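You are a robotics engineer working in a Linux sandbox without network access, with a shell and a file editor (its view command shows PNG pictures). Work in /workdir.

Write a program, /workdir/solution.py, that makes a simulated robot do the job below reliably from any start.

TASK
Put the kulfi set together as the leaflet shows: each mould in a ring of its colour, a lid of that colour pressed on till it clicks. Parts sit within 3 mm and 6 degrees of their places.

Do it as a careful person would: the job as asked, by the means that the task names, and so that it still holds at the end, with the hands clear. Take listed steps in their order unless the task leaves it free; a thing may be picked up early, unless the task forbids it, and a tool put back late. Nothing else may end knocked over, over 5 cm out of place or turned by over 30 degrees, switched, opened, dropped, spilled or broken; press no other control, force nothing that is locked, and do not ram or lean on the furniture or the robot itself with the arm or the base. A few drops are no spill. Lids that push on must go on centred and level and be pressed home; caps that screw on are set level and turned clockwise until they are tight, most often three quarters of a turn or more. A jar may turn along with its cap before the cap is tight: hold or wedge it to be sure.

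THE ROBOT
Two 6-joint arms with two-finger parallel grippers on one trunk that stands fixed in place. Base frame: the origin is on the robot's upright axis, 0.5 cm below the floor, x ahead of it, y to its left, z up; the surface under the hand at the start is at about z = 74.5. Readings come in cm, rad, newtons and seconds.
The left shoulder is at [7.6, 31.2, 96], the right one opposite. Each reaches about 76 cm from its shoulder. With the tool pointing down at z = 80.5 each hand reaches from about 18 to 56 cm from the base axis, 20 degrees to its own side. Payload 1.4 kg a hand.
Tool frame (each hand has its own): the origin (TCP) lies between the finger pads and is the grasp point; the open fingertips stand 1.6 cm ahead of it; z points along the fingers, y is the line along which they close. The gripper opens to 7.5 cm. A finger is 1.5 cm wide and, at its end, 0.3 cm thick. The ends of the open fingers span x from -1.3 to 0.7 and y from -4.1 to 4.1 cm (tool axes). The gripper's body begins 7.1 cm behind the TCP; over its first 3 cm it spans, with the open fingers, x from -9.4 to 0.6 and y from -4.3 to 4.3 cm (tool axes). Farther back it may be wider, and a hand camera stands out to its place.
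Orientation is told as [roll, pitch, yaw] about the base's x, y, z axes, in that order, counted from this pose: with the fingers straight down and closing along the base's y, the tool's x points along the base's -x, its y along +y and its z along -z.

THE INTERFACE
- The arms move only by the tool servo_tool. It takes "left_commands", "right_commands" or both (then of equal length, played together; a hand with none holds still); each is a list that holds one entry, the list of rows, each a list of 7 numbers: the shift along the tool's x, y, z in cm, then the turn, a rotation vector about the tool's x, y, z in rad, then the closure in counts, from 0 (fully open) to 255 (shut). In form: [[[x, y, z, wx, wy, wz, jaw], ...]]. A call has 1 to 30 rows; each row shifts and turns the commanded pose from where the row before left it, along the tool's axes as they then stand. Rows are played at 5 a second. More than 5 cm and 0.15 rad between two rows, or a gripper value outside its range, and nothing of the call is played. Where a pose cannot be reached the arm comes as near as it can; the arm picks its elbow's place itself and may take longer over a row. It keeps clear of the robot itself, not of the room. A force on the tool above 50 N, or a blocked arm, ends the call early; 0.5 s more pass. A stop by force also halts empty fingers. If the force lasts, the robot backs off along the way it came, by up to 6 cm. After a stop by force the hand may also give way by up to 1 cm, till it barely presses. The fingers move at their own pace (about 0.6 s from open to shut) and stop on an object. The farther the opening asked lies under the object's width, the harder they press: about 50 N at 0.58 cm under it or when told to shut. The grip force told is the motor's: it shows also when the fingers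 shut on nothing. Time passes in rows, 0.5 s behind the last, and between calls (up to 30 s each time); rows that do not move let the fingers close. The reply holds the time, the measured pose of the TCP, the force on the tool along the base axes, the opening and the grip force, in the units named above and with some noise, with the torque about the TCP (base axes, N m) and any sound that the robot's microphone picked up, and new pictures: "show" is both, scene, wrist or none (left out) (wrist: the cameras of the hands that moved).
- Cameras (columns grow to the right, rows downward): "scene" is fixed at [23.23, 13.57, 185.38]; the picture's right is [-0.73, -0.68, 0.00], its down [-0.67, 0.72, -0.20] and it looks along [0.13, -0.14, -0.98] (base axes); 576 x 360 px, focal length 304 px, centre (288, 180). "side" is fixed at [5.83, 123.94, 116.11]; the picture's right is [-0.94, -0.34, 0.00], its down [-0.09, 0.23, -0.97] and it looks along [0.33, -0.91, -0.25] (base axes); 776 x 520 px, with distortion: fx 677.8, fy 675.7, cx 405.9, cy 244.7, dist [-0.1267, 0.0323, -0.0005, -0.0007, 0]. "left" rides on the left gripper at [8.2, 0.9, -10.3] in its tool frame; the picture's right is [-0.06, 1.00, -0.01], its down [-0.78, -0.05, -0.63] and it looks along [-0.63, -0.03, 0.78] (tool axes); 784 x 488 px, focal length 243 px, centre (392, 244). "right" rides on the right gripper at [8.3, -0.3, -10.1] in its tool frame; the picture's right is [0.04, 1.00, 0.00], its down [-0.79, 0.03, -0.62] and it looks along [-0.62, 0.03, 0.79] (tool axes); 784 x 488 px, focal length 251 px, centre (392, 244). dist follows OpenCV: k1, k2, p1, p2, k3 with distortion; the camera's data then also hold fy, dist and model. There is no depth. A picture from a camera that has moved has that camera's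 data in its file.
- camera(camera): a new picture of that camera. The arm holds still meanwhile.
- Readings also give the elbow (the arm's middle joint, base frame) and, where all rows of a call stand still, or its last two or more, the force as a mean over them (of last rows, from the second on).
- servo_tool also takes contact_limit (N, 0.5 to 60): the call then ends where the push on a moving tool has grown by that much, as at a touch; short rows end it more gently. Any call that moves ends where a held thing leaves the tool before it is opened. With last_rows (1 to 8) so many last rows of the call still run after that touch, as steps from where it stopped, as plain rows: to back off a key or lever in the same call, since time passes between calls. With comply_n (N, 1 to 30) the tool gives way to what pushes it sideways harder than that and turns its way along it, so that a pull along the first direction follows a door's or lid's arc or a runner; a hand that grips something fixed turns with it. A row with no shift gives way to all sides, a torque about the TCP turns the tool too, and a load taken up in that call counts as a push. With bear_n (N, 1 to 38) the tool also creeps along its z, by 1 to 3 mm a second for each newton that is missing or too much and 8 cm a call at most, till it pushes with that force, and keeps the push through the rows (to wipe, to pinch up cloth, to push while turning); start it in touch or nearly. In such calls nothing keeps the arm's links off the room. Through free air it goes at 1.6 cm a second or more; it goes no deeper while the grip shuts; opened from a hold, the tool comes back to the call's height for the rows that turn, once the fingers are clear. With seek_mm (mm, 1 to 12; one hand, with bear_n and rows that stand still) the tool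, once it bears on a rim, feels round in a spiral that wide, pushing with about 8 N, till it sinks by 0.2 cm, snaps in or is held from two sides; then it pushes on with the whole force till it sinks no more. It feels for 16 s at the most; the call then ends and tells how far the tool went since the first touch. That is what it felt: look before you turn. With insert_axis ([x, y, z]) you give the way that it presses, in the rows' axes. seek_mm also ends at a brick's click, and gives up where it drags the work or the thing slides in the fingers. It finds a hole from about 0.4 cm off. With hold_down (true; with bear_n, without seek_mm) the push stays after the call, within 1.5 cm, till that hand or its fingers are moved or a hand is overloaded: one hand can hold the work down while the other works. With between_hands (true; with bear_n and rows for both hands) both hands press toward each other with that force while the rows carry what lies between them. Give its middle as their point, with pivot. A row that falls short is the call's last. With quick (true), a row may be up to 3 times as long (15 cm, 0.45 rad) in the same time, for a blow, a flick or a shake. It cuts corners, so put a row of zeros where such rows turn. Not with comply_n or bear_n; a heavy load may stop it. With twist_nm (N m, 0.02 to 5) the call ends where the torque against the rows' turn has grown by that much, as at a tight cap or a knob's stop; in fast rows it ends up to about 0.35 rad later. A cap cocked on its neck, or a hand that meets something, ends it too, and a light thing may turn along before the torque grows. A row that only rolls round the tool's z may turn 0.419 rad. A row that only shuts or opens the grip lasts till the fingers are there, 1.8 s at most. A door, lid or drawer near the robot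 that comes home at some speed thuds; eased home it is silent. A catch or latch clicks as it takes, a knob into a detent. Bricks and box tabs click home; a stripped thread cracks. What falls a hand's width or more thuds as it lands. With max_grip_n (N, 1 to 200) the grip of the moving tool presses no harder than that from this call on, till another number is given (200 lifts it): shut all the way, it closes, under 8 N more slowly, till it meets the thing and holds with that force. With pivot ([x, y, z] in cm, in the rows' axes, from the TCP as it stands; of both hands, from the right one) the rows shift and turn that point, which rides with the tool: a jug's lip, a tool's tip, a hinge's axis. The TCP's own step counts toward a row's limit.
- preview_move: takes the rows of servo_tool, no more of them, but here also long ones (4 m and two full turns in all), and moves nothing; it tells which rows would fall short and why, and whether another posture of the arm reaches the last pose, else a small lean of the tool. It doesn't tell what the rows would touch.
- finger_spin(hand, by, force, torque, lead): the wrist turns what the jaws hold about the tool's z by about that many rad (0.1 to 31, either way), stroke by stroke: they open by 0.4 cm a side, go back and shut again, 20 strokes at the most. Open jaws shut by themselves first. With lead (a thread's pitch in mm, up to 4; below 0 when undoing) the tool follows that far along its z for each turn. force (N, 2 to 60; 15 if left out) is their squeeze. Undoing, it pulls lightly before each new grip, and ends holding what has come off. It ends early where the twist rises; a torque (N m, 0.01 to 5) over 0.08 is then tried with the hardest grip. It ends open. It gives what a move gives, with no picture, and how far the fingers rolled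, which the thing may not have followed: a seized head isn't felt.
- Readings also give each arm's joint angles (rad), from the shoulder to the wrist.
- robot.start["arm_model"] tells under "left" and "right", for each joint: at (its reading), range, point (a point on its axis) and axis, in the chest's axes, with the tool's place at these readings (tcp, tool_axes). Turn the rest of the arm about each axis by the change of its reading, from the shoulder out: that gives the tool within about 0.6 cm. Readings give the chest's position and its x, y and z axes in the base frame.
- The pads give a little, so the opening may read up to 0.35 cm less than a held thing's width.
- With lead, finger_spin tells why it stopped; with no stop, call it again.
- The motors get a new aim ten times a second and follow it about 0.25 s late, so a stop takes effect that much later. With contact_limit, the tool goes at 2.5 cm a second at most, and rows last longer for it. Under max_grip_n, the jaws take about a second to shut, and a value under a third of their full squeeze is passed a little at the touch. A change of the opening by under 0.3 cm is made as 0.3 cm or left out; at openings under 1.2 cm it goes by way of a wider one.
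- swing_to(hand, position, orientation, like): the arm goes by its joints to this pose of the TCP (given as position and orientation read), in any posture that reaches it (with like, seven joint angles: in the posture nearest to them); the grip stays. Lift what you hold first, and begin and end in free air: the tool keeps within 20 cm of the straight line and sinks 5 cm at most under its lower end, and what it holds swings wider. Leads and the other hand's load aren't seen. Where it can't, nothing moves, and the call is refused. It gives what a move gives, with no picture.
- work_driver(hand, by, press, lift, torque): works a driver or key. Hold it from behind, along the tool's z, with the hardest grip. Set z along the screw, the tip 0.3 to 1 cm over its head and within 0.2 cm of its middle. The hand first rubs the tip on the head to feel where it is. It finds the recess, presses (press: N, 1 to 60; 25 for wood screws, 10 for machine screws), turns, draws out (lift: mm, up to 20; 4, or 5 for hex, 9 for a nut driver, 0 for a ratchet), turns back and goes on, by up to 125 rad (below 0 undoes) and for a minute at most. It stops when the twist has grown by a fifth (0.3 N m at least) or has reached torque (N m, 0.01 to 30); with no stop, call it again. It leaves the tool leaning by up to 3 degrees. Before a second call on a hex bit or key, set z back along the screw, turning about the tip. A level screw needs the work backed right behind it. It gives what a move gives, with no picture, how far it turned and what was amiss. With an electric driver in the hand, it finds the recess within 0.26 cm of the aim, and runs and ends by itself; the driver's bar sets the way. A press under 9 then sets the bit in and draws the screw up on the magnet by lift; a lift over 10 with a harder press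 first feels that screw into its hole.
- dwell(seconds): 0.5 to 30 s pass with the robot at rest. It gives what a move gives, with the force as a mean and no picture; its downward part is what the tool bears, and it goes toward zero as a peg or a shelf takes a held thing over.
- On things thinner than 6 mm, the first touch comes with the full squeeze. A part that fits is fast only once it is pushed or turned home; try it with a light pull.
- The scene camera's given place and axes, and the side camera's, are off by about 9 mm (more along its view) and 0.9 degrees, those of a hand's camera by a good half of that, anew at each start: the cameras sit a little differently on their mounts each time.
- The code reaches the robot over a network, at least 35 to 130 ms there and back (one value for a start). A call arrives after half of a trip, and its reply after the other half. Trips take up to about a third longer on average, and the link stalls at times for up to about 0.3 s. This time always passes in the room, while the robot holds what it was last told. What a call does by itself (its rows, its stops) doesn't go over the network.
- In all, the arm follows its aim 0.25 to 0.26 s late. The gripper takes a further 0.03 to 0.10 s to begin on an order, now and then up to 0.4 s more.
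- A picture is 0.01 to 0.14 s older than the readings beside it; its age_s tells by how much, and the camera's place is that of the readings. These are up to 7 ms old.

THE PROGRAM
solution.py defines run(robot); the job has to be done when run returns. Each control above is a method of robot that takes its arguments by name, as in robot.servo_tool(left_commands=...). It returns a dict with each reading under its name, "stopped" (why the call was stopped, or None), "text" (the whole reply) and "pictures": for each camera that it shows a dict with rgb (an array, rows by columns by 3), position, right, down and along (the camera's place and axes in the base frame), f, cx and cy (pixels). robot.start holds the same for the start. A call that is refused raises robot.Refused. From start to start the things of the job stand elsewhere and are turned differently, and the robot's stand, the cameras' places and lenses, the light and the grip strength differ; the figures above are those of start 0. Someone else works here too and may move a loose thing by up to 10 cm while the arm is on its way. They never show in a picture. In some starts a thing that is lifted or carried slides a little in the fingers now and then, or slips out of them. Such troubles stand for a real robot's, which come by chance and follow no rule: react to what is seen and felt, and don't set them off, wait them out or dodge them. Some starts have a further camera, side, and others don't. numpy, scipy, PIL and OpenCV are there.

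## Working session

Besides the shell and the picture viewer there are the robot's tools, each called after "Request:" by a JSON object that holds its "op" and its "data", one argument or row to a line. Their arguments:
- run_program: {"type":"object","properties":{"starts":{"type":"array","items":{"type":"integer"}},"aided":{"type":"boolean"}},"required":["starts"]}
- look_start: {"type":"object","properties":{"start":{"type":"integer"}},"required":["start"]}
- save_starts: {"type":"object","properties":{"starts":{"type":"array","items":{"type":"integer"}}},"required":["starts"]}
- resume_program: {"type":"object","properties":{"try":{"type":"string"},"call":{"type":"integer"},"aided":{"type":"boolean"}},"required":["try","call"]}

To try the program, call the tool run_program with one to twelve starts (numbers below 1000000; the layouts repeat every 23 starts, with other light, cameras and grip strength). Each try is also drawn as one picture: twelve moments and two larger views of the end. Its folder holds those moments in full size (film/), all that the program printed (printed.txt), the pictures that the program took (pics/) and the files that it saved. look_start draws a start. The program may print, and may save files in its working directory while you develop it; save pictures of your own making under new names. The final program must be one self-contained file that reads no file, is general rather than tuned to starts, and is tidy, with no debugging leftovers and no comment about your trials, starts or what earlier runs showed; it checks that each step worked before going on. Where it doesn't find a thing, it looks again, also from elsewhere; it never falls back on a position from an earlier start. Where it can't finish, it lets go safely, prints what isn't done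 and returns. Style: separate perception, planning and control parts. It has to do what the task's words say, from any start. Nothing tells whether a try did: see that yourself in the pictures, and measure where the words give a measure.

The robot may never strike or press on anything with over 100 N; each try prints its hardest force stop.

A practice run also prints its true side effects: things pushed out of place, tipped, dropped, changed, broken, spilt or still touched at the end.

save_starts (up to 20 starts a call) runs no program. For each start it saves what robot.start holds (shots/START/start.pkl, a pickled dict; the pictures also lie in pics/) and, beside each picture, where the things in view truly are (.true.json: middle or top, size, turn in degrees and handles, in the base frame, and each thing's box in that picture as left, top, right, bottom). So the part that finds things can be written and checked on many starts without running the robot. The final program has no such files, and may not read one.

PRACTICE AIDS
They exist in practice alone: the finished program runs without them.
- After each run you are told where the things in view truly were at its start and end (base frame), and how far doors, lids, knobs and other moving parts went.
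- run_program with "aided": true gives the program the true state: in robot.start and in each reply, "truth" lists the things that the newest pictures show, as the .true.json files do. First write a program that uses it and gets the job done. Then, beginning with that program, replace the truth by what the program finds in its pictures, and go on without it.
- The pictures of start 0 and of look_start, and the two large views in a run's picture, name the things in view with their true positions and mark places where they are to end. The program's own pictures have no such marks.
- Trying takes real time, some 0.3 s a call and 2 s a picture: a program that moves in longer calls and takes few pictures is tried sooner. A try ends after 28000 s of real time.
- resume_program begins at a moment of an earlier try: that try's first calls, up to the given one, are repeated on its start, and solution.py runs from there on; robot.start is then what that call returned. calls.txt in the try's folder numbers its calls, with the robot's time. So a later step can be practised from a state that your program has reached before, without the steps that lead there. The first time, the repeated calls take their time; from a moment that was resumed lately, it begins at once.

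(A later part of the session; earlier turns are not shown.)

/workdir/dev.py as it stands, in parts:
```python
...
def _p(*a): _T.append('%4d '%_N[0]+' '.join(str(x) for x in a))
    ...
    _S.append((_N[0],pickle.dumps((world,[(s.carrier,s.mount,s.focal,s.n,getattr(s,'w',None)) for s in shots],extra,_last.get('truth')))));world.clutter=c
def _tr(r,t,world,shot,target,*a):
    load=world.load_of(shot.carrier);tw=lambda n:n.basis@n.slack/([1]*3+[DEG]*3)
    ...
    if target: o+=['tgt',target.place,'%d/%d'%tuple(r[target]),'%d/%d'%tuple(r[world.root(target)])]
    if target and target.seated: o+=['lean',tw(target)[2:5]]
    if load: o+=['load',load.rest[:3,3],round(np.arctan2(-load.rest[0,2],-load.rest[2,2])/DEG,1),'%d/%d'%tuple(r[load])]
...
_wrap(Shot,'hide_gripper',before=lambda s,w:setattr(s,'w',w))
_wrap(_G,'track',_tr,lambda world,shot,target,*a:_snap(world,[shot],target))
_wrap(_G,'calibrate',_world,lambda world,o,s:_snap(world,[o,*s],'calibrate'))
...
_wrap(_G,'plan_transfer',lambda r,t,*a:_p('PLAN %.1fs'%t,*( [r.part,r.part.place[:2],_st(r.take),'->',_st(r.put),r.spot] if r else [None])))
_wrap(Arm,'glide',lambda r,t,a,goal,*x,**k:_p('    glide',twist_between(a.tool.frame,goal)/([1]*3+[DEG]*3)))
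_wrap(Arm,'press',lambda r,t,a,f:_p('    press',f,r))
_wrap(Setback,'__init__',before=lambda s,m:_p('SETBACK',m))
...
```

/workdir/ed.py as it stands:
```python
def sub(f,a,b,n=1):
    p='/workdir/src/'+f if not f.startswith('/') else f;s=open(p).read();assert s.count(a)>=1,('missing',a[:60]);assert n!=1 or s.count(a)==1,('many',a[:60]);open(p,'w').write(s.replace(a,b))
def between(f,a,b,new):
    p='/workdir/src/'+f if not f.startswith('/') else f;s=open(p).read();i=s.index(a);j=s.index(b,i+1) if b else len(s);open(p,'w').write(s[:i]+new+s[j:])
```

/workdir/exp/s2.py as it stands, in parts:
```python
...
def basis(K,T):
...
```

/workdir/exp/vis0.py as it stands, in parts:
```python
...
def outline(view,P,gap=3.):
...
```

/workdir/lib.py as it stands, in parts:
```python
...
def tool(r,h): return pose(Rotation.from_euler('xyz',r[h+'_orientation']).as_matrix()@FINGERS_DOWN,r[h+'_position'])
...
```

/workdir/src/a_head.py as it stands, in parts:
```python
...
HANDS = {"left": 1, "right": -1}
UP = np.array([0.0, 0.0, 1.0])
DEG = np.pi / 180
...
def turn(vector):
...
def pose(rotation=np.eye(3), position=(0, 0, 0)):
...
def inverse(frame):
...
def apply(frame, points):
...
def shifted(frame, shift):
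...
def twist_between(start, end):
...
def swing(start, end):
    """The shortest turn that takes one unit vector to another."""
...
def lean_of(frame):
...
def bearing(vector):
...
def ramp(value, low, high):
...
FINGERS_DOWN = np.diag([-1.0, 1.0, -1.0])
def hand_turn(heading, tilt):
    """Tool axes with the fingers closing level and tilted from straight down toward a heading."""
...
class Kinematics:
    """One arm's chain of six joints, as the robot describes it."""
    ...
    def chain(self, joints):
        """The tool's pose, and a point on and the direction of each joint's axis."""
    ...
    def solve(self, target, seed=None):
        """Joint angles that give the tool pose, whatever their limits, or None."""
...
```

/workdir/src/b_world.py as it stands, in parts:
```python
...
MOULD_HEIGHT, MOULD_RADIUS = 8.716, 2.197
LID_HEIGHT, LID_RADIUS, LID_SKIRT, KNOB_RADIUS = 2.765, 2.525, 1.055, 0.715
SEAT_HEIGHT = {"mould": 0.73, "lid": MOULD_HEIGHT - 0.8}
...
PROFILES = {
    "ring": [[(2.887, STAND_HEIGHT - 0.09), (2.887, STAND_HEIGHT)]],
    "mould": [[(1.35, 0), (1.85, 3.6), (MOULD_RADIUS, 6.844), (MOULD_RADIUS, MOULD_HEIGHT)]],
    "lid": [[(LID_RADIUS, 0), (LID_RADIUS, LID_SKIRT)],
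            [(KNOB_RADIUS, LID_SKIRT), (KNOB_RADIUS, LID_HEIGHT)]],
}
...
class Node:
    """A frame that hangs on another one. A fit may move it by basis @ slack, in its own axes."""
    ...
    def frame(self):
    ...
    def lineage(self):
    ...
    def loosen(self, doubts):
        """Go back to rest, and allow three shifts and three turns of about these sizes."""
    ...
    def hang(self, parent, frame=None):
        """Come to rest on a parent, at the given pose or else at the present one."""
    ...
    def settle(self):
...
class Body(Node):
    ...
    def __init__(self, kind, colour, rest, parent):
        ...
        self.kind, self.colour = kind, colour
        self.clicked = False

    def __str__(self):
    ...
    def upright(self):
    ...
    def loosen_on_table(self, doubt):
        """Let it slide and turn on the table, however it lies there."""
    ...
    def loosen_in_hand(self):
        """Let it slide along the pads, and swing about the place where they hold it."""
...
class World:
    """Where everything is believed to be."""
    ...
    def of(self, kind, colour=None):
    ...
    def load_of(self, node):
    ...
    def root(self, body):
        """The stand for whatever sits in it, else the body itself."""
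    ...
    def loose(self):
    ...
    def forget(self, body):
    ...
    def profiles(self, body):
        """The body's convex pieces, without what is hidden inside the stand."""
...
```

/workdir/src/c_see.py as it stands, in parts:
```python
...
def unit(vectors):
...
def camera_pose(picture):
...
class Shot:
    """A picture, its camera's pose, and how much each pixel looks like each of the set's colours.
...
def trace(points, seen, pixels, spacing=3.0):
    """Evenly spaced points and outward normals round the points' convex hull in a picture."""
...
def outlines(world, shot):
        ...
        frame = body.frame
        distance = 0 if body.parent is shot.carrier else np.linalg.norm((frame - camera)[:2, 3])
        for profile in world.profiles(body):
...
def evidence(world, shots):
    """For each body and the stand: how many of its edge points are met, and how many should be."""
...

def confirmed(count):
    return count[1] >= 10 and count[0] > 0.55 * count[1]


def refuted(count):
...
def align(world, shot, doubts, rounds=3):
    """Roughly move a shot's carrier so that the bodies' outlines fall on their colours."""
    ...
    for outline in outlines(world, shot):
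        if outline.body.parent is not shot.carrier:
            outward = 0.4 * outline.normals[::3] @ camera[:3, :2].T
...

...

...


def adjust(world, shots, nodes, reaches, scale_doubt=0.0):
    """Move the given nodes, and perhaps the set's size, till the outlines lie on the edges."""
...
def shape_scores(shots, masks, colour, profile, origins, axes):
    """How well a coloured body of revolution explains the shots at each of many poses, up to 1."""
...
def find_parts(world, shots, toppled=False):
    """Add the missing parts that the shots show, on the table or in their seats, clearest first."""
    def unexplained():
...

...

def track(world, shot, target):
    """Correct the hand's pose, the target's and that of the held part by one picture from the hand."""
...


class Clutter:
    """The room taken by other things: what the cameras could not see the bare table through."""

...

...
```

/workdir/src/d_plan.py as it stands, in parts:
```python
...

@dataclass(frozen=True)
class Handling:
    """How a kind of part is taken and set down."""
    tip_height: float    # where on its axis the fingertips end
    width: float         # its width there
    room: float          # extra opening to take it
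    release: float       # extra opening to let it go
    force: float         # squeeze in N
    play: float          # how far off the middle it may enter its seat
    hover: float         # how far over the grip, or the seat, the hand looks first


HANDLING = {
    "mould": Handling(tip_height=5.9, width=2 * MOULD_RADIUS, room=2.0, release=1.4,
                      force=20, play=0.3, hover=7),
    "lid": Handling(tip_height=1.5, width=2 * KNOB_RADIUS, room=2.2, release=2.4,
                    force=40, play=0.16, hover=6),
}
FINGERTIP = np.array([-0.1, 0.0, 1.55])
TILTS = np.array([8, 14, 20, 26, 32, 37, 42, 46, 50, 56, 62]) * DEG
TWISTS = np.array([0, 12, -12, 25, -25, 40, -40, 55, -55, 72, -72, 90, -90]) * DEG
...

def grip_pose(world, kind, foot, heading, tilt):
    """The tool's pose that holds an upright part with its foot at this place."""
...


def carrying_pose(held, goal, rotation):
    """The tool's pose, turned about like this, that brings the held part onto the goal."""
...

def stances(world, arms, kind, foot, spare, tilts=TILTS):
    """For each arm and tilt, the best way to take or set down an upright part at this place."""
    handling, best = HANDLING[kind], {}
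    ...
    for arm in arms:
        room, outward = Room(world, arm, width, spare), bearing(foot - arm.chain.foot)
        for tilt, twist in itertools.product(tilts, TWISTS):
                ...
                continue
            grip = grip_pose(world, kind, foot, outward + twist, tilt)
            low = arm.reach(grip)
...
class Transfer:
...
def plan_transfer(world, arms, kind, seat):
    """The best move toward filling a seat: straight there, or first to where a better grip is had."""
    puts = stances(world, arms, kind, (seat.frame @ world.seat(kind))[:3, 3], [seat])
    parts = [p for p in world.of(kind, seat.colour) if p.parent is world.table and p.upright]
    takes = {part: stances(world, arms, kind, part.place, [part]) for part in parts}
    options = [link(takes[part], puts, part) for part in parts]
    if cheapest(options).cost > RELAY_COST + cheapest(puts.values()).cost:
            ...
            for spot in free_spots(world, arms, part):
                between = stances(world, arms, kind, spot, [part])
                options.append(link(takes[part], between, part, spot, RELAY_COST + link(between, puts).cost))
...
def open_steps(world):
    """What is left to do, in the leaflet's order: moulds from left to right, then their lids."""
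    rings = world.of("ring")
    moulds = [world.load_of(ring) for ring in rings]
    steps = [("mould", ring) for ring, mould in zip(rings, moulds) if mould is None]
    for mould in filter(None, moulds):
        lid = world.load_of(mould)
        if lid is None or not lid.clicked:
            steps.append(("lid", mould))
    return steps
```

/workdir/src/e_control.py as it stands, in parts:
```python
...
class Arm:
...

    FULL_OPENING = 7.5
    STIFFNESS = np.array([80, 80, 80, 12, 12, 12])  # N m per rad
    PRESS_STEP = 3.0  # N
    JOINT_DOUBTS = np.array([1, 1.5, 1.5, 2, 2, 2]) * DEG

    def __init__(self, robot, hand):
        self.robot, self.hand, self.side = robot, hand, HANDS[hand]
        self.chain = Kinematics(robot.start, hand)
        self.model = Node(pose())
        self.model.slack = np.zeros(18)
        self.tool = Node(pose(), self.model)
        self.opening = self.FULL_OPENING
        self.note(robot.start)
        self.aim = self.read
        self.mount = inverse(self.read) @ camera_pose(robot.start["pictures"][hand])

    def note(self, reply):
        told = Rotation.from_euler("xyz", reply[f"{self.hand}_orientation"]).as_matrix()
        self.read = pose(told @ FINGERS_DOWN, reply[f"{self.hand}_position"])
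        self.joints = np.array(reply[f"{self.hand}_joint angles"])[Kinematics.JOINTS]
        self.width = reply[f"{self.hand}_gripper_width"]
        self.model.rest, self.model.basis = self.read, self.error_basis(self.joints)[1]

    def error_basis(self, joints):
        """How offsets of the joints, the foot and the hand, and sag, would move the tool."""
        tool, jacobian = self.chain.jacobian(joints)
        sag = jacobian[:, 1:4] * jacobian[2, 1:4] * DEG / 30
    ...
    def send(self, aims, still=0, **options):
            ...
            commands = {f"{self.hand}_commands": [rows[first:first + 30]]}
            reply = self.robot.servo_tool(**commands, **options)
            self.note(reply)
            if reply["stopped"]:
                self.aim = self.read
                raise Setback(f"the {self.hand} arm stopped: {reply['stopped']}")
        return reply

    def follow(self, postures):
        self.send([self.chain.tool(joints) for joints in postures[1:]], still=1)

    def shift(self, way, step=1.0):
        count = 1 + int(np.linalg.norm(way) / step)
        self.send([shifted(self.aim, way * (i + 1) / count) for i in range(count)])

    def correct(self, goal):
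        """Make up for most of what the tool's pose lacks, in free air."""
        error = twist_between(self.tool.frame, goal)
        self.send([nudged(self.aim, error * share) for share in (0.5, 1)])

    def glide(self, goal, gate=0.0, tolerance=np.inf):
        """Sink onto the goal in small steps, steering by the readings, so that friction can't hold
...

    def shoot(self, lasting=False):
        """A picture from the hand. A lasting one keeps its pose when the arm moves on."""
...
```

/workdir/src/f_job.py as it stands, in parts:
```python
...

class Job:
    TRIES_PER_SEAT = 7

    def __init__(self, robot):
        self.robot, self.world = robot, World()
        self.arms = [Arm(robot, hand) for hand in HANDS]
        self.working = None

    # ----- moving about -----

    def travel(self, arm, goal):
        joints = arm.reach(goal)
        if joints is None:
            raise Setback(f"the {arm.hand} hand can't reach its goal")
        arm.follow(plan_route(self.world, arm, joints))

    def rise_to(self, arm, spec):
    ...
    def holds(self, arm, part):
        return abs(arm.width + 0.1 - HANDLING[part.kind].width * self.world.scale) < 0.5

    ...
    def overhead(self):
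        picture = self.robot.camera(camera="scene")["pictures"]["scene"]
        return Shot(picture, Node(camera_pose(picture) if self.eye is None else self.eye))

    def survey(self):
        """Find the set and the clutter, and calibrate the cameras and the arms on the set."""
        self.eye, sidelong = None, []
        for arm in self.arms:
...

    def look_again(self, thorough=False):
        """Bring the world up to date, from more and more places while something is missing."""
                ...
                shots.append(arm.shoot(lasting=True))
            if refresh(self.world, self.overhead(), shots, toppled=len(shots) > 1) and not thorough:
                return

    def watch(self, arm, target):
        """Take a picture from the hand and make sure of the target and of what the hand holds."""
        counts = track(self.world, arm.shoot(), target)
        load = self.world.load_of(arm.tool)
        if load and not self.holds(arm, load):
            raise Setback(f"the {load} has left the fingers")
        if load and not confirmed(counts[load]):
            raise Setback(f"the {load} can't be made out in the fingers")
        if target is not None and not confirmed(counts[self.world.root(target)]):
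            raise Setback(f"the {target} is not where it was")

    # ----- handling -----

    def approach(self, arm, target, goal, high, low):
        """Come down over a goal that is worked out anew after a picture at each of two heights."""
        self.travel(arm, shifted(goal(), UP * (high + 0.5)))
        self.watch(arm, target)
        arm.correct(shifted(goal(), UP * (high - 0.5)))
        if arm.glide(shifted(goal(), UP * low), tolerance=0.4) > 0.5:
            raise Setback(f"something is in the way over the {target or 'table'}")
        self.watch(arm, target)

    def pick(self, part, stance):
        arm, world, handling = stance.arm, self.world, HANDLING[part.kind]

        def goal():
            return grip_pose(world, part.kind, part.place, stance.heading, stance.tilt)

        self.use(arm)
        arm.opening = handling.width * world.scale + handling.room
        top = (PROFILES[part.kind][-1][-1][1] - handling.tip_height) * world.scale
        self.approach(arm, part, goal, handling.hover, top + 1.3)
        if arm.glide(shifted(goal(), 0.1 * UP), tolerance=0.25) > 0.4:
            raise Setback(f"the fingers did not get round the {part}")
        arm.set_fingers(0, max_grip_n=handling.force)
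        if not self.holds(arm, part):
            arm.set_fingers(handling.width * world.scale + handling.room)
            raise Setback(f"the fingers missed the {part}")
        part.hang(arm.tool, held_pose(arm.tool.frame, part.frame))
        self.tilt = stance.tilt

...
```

```bash
cd /workdir && cp -r src /tmp/src_013 && python - <<'E'
from ed import *
# ---------- world
sub('b_world.py','2.765, 2.525, 1.055','2.765, 2.538, 1.055')
sub('b_world.py','''        self.clicked = False
''','''        self.clicked = False   # a lid has been heard to snap on
        self.askew = False     # it is on its seat, but not as it should be
        self.doubted = False   # it has been looked for once because a picture lacked it
''')
# ---------- perception
sub('c_see.py','''        distance = 0 if body.parent is shot.carrier else np.linalg.norm((frame - camera)[:2, 3])''',
'''        distance = 0 if shot.carrier in body.lineage() else np.linalg.norm((frame - camera)[:2, 3])''')
sub('c_see.py','''        if outline.body.parent is not shot.carrier:''','''        if shot.carrier not in outline.body.lineage():''')
sub('c_see.py','''def confirmed(count):
    return count[1] >= 10 and count[0] > 0.55 * count[1]''','''def confirmed(count, share=0.55):
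    return count[1] >= 10 and count[0] > share * count[1]''')
sub('c_see.py','''that the shots show, on the table or in their seats, clearest first''','''that the shots show on the table, clearest first''')
between('c_see.py','def track(','class Clutter','''def search_near(world, shot, body, spread):
    """Put a loosened body where its shape shows best, within so many times its doubts."""
    random, base = np.random.default_rng(0), body.parent.frame @ body.rest
    for shrink in 0.5 ** np.arange(5):
        slacks = body.slack + shrink * spread * random.normal(size=(1500, 6))
        twists = slacks @ body.basis.T
        axes = Rotation.from_rotvec(twists[:, 3:]).apply(UP) @ base[:3, :3].T
        scores = shape_scores([shot], [shot.clear], body.colour, world.profiles(body)[0],
                              apply(base, twists[:, :3]), axes)
        body.slack = slacks[np.argmax(scores - 0.01 * np.linalg.norm(slacks, axis=1))]


def track(world, shot, target, unsure=None):
    """Correct the poses of the hand, its load and what it sees by one picture from the hand.

    Seated parts are taken to sit as they should, but for the unsure one.
    """
    load = world.load_of(shot.carrier)
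    vital = [node for node in (target and world.root(target), load, unsure) if node]
    lost = []
    for spread in (0.3, 1.0):
        nodes = [shot.carrier.loosen(CAMERA_DOUBTS), world.stand.loosen([0.3, 0.3, 0, 0, 0, DEG])]
        for body in world.bodies:
            if body is load:
                nodes.append(body.loosen_in_hand())
            elif body is unsure:
                nodes.append(body.loosen([0.2, 0.2, 0.2, 3 * DEG, 3 * DEG, 0]))
            elif body.seated:
                nodes.append(body.loosen([0.03, 0.03, 0.05, 0.6 * DEG, 0.6 * DEG, 0]))
            elif body.parent is world.table:
                nodes.append(body.loosen_on_table(0.4 if body is target else 0.2))
        align(world, shot, [spread] * 3 + [0.7 * DEG] * 3)
        for body in {load, unsure} & set(lost):
            search_near(world, shot, body, spread=3)
        adjust(world, [shot], nodes, (round(24 * spread), 7, 5, 4, 3, 2, 2))
        counts = evidence(world, [shot])
        lost = [node for node in vital if not confirmed(counts[node], 0.75)]
        if not lost:
            break
    for node in vital:
        if confirmed(counts[node]) and node is not unsure:
            node.settle()
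    return counts


''')
# ---------- control
between('e_control.py','    FULL_OPENING = 7.5','    def error_basis','''    FULL_OPENING = 7.5
    STIFFNESS = np.array([80, 80, 80, 12, 12, 12])  # N m per rad
    TOUCH, PRESS_STEP, HARDEST_PRESS = 4.0, 3.0, 36.0  # N
    JOINT_DOUBTS = np.array([1, 1.5, 1.5, 2, 2, 2]) * DEG

    def __init__(self, robot, hand):
        self.robot, self.hand, self.side = robot, hand, HANDS[hand]
        self.chain = Kinematics(robot.start, hand)
        self.model = Node(pose())
        self.model.slack = np.zeros(18)
        self.tool = Node(pose(), self.model)
        self.opening, self.clicks = self.FULL_OPENING, 0
        self.note(robot.start)
        self.aim, self.aim_known = self.read, True
        self.mount = inverse(self.read) @ camera_pose(robot.start["pictures"][hand])

    def note(self, reply):
        told = Rotation.from_euler("xyz", reply[f"{self.hand}_orientation"]).as_matrix()
        self.read = pose(told @ FINGERS_DOWN, reply[f"{self.hand}_position"])
        self.joints = np.array(reply[f"{self.hand}_joint angles"])[Kinematics.JOINTS]
        self.width = reply[f"{self.hand}_gripper_width"]
        self.push = reply[f"{self.hand}_wrist_force"][2]
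        self.clicks += any(sound in str(reply.get("heard")) for sound in ("snap", "click"))
        self.model.rest, self.model.basis = self.read, self.error_basis(self.joints)[1]

''')
sub('e_control.py','''            reply = self.robot.servo_tool(**commands, **options)
            self.note(reply)
            if reply["stopped"]:
                self.aim = self.read
                raise Setback(f"the {self.hand} arm stopped: {reply['stopped']}")
        return reply

    def follow(self, postures):
        self.send([self.chain.tool(joints) for joints in postures[1:]], still=1)
''','''            try:
                reply = self.robot.servo_tool(**commands, **options)
                self.note(reply)
                trouble = reply["stopped"]
            except self.robot.Refused as refusal:
                trouble = f"refused to move: {refusal}"
            if trouble:
                self.aim, self.aim_known = self.read, False
                raise Setback(f"the arm {trouble.split(';')[0]}")

    def follow(self, postures):
        """Go through free air, at the end of which the tool rests about where it is commanded."""
        self.send([self.chain.tool(joints) for joints in postures[1:]], still=1)
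        if not self.aim_known:
            goal, self.aim, self.aim_known = self.aim, self.read, True
            self.send([goal], still=1)
''')
between('e_control.py','    def glide(','    def shoot(','''    def glide(self, goal, point, gate=0.0, tolerance=np.inf, righting=0.0):
        """Sink onto the goal in small steps, or till something is touched.

        The readings steer a point of the tool, so that friction can't hold it off its line; it
        waits to be within the tolerance before it passes the gate's height. Righting is the share
        of a wrong lean that each step takes back. Returns how far above the goal it came to rest.
        """
        heights, pushes, sinks = [], [], []
        while True:
            here = apply(self.tool.frame, point)
            error = apply(goal, point) - here
            aside, height = np.linalg.norm(error[:2]), -error[2]
            heights.append(height)
            pushes.append(self.push)
            stalled = len(sinks) > 1 and heights[-3] - height <= 0.5 * sum(sinks[-2:])
            wait = (sinks.count(0) < 8 and height > gate - 0.2
                    and aside > tolerance + 0.4 * max(0, height - gate - 0.4))
            if stalled and np.mean(pushes[-2:]) > self.TOUCH or len(sinks) > 45:
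                return height
            if height < 0.12 and not wait:
                return height
            sinks.append(0 if wait else np.clip(0.3 * height, 0.25, 0.8))
            lean = twist_between(self.tool.frame, goal)[3:]
            back = unit(lean) * righting * np.clip(np.linalg.norm(lean) - DEG, 0, 2 * DEG)
            move = pose(turn(back), here - turn(back) @ here)
            self.send([shifted(move @ self.aim, np.r_[0.6 * np.clip(error[:2], -1, 1), -sinks[-1]])])

    def set_fingers(self, opening, **options):
        self.opening = min(opening, self.FULL_OPENING)
        self.send([], still=3 if opening else 6, **options)

    def press(self):
        """Push straight down, ever harder, till something clicks; then ease off.

        The joints are springs, so each is aimed beyond its place by what the force will bend it.
        """
        resting = self.chain.solve(self.aim, self.joints)
        resting = self.joints if resting is None else resting
        place, clicks, jacobian = self.tool.place, self.clicks, self.chain.jacobian(self.joints)[1]
        per_newton = -jacobian[2] / 100 / self.STIFFNESS
        joints = resting
        for _ in np.arange(0, 1.3 * self.HARDEST_PRESS, self.PRESS_STEP):
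            drift = np.r_[(place - self.tool.place)[:2], np.zeros(4)]
            if self.clicks > clicks or self.push > self.HARDEST_PRESS or np.linalg.norm(drift) > 0.6:
                break
            step = self.PRESS_STEP * per_newton + np.linalg.solve(jacobian, drift)
            self.send([self.chain.tool(joints + share * step) for share in (0.5, 1)])
            joints = joints + step
        self.send([self.chain.tool(eased) for eased in np.linspace(joints, resting, 8)[1:]])

''')
# ---------- planning
between('d_plan.py','@dataclass(frozen=True)','FINGERTIP =','''@dataclass(frozen=True)
class Handling:
    """How a kind of part is taken and set down."""
    tip_height: float    # where on its axis the fingertips end
    overlap: float       # how far past its axis they reach when the hand is tilted far
    width: float         # its width there
    room: float          # extra opening to take it
    release: float       # extra opening to let it go
    force: float         # squeeze in N
    play: float          # how far off the middle it may enter its seat
    hover: float         # how far over the grip, or the seat, the hand looks first


HANDLING = {
    "mould": Handling(tip_height=5.9, overlap=0.9, width=2 * MOULD_RADIUS, room=2.0, release=1.4,
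                      force=20, play=0.25, hover=7),
    "lid": Handling(tip_height=1.5, overlap=0.2, width=2 * KNOB_RADIUS, room=2.2, release=2.4,
                    force=40, play=0.11, hover=6),
}
''')
between('d_plan.py','def grip_pose(','def carrying_pose(','''def grip_pose(world, handling, frame, heading, tilt):
    """The tool's pose that holds a part; heading and tilt count as if the part stood upright."""
    rotation = hand_turn(heading, tilt)
    overlap = handling.overlap * ramp(abs(tilt), 30 * DEG, 60 * DEG) * np.sign(tilt)
    tip = np.array([overlap * np.cos(heading), overlap * np.sin(heading),
                    handling.tip_height * world.scale + 0.4 * abs(np.sin(tilt))])
    return pose(swing(UP, frame[:3, 2]), frame[:3, 3]) @ pose(rotation, tip - rotation @ FINGERTIP)


def tilt_in_hand(part):
    """The hand's tilt at which the part that it holds is upright."""
    return np.arctan2(-part.rest[0, 2], -part.rest[2, 2])


''')
sub('d_plan.py','def stances(world, arms, kind, foot, spare, tilts=TILTS):\n    """For each arm and tilt, the best way to take or set down an upright part at this place."""',
 'def stances(world, arms, kind, frame, spare, tilts=TILTS):\n    """For each arm and tilt, the best way to take or set down a part that has this pose."""')
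sub('d_plan.py','bearing(foot - arm.chain.foot)','bearing(frame[:3, 3] - arm.chain.foot)')
sub('d_plan.py','grip_pose(world, kind, foot, outward + twist, tilt)','grip_pose(world, handling, frame, outward + twist, tilt)')
sub('d_plan.py','''    puts = stances(world, arms, kind, (seat.frame @ world.seat(kind))[:3, 3], [seat])
    parts = [p for p in world.of(kind, seat.colour) if p.parent is world.table and p.upright]
    takes = {part: stances(world, arms, kind, part.place, [part]) for part in parts}
''','''    there = [body for body in world.bodies if seat in body.lineage()]
    puts = stances(world, arms, kind, seat.frame @ world.seat(kind), there)
    if world.load_of(seat):
        part = world.load_of(seat)
        best = link(stances(world, arms, kind, part.frame, there), puts, part)
        return best if best.cost < HIGHEST_COST else None
    parts = [p for p in world.of(kind, seat.colour) if p.parent is world.table and p.upright]
    takes = {part: stances(world, arms, kind, part.frame, [part]) for part in parts}
''')
sub('d_plan.py','stances(world, arms, kind, spot, [part])','stances(world, arms, kind, pose(position=spot), [part])')
between('d_plan.py','    rings = world.of("ring")\n    moulds',None,'''    rings = world.of("ring")
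    moulds = [world.load_of(ring) for ring in rings]
    steps = [("mould", ring) for ring, mould in zip(rings, moulds) if mould is None or mould.askew]
    for mould in moulds:
        lid = mould and world.load_of(mould)
        if mould and not mould.askew and (lid is None or lid.askew or not lid.clicked):
            steps.append(("lid", mould))
    return steps
''')
# ---------- job
between('f_job.py','class Job:','    # ----- moving','''class Job:
    TRIES_PER_SEAT, TRIES_IN_ALL = 8, 40

    def __init__(self, robot):
        self.robot, self.world = robot, World()
        self.arms = [Arm(robot, hand) for hand in HANDS]
        self.working = None
        self.eye = camera_pose(robot.start["pictures"]["scene"])

''')
sub('f_job.py','''    def travel(self, arm, goal):
        joints = arm.reach(goal)
        if joints is None:
            raise Setback(f"the {arm.hand} hand can't reach its goal")
        arm.follow(plan_route(self.world, arm, joints))
''','''    def hover(self, arm, goal, most, least):
        """Travel to as high over the goal as the arm reaches within these limits; tell how high."""
        for height in np.arange(most, least, -1.0):
            joints = arm.reach(shifted(goal, UP * height))
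            if joints is not None:
                arm.follow(plan_route(self.world, arm, joints))
                return height
        raise Setback(f"the {arm.hand} hand can't reach its goal")
''')
sub('f_job.py','''        return abs(arm.width + 0.1 - HANDLING[part.kind].width * self.world.scale) < 0.5''',
'''        return -0.6 < arm.width - HANDLING[part.kind].width * self.world.scale < 0.9''')
sub('f_job.py','''        picture = self.robot.camera(camera="scene")["pictures"]["scene"]
        return Shot(picture, Node(camera_pose(picture) if self.eye is None else self.eye))''',
'''        return Shot(self.robot.camera(camera="scene")["pictures"]["scene"], Node(self.eye))''')
sub('f_job.py','self.eye, sidelong = None, []','sidelong = []')
sub('f_job.py','def look_again(self, thorough=False):','def look_again(self):')
sub('f_job.py',' and not thorough:',':')
between('f_job.py','    def watch(',None,'''    def watch(self, arm, target):
        """Take a picture from the hand; make sure of the target, its neighbours and the load."""
        world = self.world
        load = world.load_of(arm.tool)
        tilt = load and tilt_in_hand(load)
        counts = track(world, arm.shoot(), target, target if target and target.askew else None)
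        if load and not self.holds(arm, load):
            raise Setback(f"the {load} has left the fingers")
        if load and not confirmed(counts[load]):
            raise Setback(f"the {load} can't be made out in the fingers")
        if load and abs(tilt_in_hand(load) - tilt) > 12 * DEG:
            raise Setback(f"the {load} has swung in the fingers")
        if target and not confirmed(counts[world.root(target)], 0.62):
            raise Setback(f"the {target} is not where it was")
        for part in world.loose():
            near = np.linalg.norm((part.place - arm.tool.place)[:2]) < 20
            if near and refuted(counts[part]) and not part.doubted:
                part.doubted = True
                raise Setback(f"a {part} nearby is not where it was")

    def inspect(self, arm, part):
        """Look whether a part that has just been let go, and what carries it, sit as they should."""
        world, shot = self.world, arm.shoot()
        for body in [node for node in part.lineage()[::-1] if node in world.bodies and node.seated]:
            seat = body.parent
            counts = track(world, shot, body, unsure=body)
            if not confirmed(counts[world.stand]):
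                raise Setback("the stand is not where it was")
            proper = seat.frame @ world.seat(body.kind)
            middle = UP * world.profiles(body)[0][0, 1]
            off = np.linalg.norm(apply(body.frame, middle) - apply(proper, middle))
            body.askew = off > 0.27 or lean_of(inverse(proper) @ body.frame) > 4.5 * DEG
            body.hang(seat, body.frame if body.askew else proper)
            if refuted(counts[body]):
                world.forget(body)
                raise Setback(f"the {body} has not stayed in its place")

    # ----- handling -----

    def approach(self, arm, target, goal, point, high, low):
        """Come down over a goal that is worked out anew after a picture at each of two heights."""
        high = self.hover(arm, goal(), high, low + 1)
        self.watch(arm, target)
        arm.correct(shifted(goal(), UP * (high - 1)))
        if arm.glide(shifted(goal(), UP * low), point, tolerance=0.4, righting=0.3) > 0.5:
            raise Setback(f"something is in the way over the {target or 'table'}")
        self.watch(arm, target)

    def pick(self, part, stance):
        arm, world, handling = stance.arm, self.world, HANDLING[part.kind]

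        def goal():
            return grip_pose(world, handling, part.frame, stance.heading, stance.tilt)

        self.use(arm)
        arm.opening = handling.width * world.scale + handling.room
        top = (PROFILES[part.kind][-1][-1][1] - handling.tip_height) * world.scale
        self.approach(arm, part, goal, FINGERTIP, handling.hover + 0.5, top + 1.3)
        if arm.glide(shifted(goal(), 0.1 * UP), FINGERTIP, tolerance=0.25) > 0.4:
            raise Setback(f"the fingers did not get round the {part}")
        arm.set_fingers(0, max_grip_n=handling.force)
        if not self.holds(arm, part):
            arm.set_fingers(handling.width * world.scale + handling.room)
            raise Setback(f"the fingers missed the {part}")
        return held_pose(arm.tool.frame, part.frame)

    def put(self, part, stance, seat, spot):
        """Set the held part on its seat, or else on a spot of the table, and let go."""
        arm, world, handling = stance.arm, self.world, HANDLING[part.kind]

        def goal(aside=0.0):
            place = spot if seat is None else (seat.frame @ world.seat(part.kind))[:3, 3]
            return carrying_pose(part.rest, pose(position=place + aside), stance.rotation)

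        depth, high = 0.0, handling.hover + 0.5
        if seat:
            depth = (PROFILES[seat.kind][0][-1][1] - SEAT_HEIGHT[part.kind]) * world.scale
            high = MOULD_HEIGHT * world.scale + 3 if part.kind == "mould" else high
        clicks, ahead = arm.clicks, turn(UP * stance.heading)[:, 0]
        for aside in handling.play * np.array([0, -1.2, 1.2]):
            self.approach(arm, seat, goal, part.rest[:3, 3], high, depth + 1.6)
            if arm.glide(goal(aside * ahead), part.rest[:3, 3], depth, handling.play) < 0.4:
                break
            arm.shift(UP * handling.hover)
        else:
            raise Setback(f"the {part} did not go down into its place")
        if seat is None:
            part.hang(world.table, pose(position=[*part.place[:2], world.level]))
            self.let_go(arm, part)
            self.watch(arm, part)
        else:
            part.hang(seat, seat.frame @ world.seat(part.kind))
            self.fasten(arm, part, clicks)

    def fasten(self, arm, part, clicks):
        """Press a seated lid unless it has clicked since that count; let go; look at the result."""
        try:
            if part.kind == "lid" and arm.clicks == clicks:
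                arm.press()
        finally:
            part.clicked, part.askew = arm.clicks > clicks, False
            self.let_go(arm, part)
        self.inspect(arm, part)

    def let_go(self, arm, part):
        handling = HANDLING[part.kind]
        arm.set_fingers(arm.width + handling.release)
        arm.shift(UP * (handling.hover + 1))

    def fill(self, kind, seat):
        """Make one move toward a filled seat."""
        world = self.world
        held = self.working and world.load_of(self.working.tool)
        if held:
            stance = cheapest(stances(world, [self.working], kind, seat.frame @ world.seat(kind),
                                      [seat], [tilt_in_hand(held)]).values())
            fits = (held.kind, held.colour) == (kind, seat.colour) and not world.load_of(seat)
            if fits and stance.cost < 4 * RELAY_COST:
                return self.put(held, stance, seat, None)
            return self.put_aside(held)
        transfer = plan_transfer(world, self.arms, kind, seat)
        if transfer is None:
            raise Setback(f"no {seat.colour} {kind} can be brought to its place")
        part, arm = transfer.part, transfer.take.arm
        gripped = self.pick(part, transfer.take)
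        if part.seated and not part.askew:
            return self.fasten(arm, part, arm.clicks)
        part.hang(arm.tool, gripped)
        arm.shift(UP * HANDLING[kind].hover)
        self.put(part, transfer.put, seat if transfer.spot is None else None, transfer.spot)

    def put_aside(self, part):
        options = [Transfer(stance.cost, put=stance, spot=spot)
                   for spot in free_spots(self.world, [self.working], part)
                   for stance in stances(self.world, [self.working], part.kind, pose(position=spot), [],
                                         [tilt_in_hand(part)]).values()]
        if not options:
            raise Setback(f"there is no room to put the {part} down")
        self.put(part, cheapest(options).put, None, cheapest(options).spot)

    def recover(self):
        arm = self.working
        if arm:
            load = self.world.load_of(arm.tool)
            if load and not self.holds(arm, load):
                self.world.forget(load)
            if arm.tool.place[2] < self.world.level + 16:
                arm.shift(5 * UP)
        self.look_again()

    def run(self):
        self.survey()
        tries, troubled = {}, False
        while True:
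            steps = [step for step in open_steps(self.world) if tries.get(step, 0) < self.TRIES_PER_SEAT]
            if not steps or sum(tries.values()) > self.TRIES_IN_ALL:
                break
            tries[steps[0]] = tries.get(steps[0], 0) + 1
            try:
                if troubled:
                    self.recover()
                troubled = False
                self.fill(*steps[0])
            except Setback as setback:
                print(f"Looking again, as {setback}.")
                troubled = True
        self.use(None)
        for kind, seat in open_steps(self.world):
            print(f"Not done: a {seat} lacks its {kind}.")


def run(robot):
    Job(robot).run()
''')
sub('/workdir/dev.py','def _tr(r,t,world,shot,target,*a):','def _tr(r,t,world,shot,target,*a,**k):')
sub('/workdir/dev.py','lambda world,shot,target,*a:_snap','lambda world,shot,target,*a,**k:_snap')
sub('/workdir/dev.py',"o+=['lean',tw(target)[2:5]]","o+=['seat' if k else 'lean',tw(target)[:5]]")
sub('/workdir/dev.py',"lambda r,t,a,goal,*x,**k:_p('    glide',twist_between(a.tool.frame,goal)/([1]*3+[DEG]*3))","lambda r,t,a,goal,p,*x,**k:_p('    glide',twist_between(a.tool.frame@pose(position=p),goal@pose(position=p))/([1]*3+[DEG]*3),'HIGH' if r>.4 else '')")
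sub('/workdir/dev.py',"lambda r,t,a,f:_p('    press',f,r))","lambda r,t,a:_p('    press',a.clicks))\n_wrap(Job,'inspect',lambda r,t,j,a,p:(p.askew or p.parent.askew or p.kind=='lid' and not p.clicked) and _p('ASKEW',p,p.askew,p.parent.askew,p.clicked))")
E
cat > exp/sum.py <<'E'
import glob,sys,json,re,numpy as np,os
for d in sorted(sum([glob.glob('/workdir/runs/%s*'%a) for a in sys.argv[1:]],[]),key=lambda d:(d.split('/')[-1][:3],int(d.split('start')[-1].split('_')[0]))):
    if not os.path.exists(d+'/trace.txt'): print(d,'no trace');continue
    T=open(d+'/trace.txt').read().split('\n');o=''
    if os.path.exists(d+'/end.json'):
        E=json.load(open(d+'/end.json'));st=[t for t in E if t['name']=='kulfi stand']
        M=[t for t in E if t['name']=='kulfi mould'];L=[t for t in E if t['name']=='mould lid']
        z=st[0]['centre'][2] if st else 76
        gm=[m for m in M if st and np.linalg.norm(np.subtract(m['centre'],st[0]['centre'])[:2])<9 and m['tilt']<4]
        gl=[l for l in L if l['tilt']<4 and any(np.linalg.norm(np.subtract(l['centre'],m['centre'])[:2])<.25 for m in gm)]
        o='%s m%d l%d dz %.1f'%('OK  ' if len(gl)==6 else 'FAIL',len(gm),len(gl),np.ptp([l['centre'][2] for l in gl]) if gl else 0)
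    F=[int(re.findall(r'F \[([^\]]*)\]',l)[0].split()[2]) for l in T if ' mv ' in l and 'snap' in l]
    ev=[]
    for l in T:
        w=l.split()
        if 'SETBACK' in l: ev.append(w[0]+' '+' '.join(w[2:]).replace('the ','').replace('is not where it was','moved').replace('arm stopped in','')[:60])
        elif 'ASKEW' in l: ev.append(' '.join(w))
        elif 'HIGH' in l: ev.append(w[0]+' HIGH')
        elif 'Traceback' in l: ev.append('CRASH')
    print(d.split('/')[-1],o,T[-2].split()[0] if T[-2] else '','snaps',F,'|','; '.join(ev[:7]),'...%d'%len(ev) if len(ev)>7 else '')
E
./build.sh; python -c "
from lib import *
k=Kinematics(start(0),'left');print(k.low,k.high)"; python exp/sum.py 013 | cut -c1-120
```

```text
1662 solution.py
[-2.5  -1.46  0.42 -1.46  0.11 -1.98] [2.94 1.98 2.97 1.46 3.03 1.98]
013_start2 OK   m6 l6 dz 0.0 614 snaps [13, 14, 21, 18, 20, 18] |  
013_start4 OK   m6 l6 dz 0.0 591 snaps [7, 2, 8, 12, 6, 7] | 240 yellow mould did not go down into its place 
013_start5 OK   m6 l6 dz 0.0 616 snaps [20, 12, 36, 13, 14, 9] |  
013_start8 FAIL m6 l3 dz 0.0  snaps [21, 25, 22] | 456 yellow lid did not go down into its place; 561 left arm stopped: 
013_start15 FAIL m4 l4 dz 0.0 1105 snaps [22, 24, 19, 21, 23] | 307 yellow lid moved; 581 pink lid did not go down into 
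013_start21 FAIL m5 l5 dz 0.0 823 snaps [9, 16, 14, 7, 10, 8] | 388 pink lid did not go down into its place; 454 pink li
```

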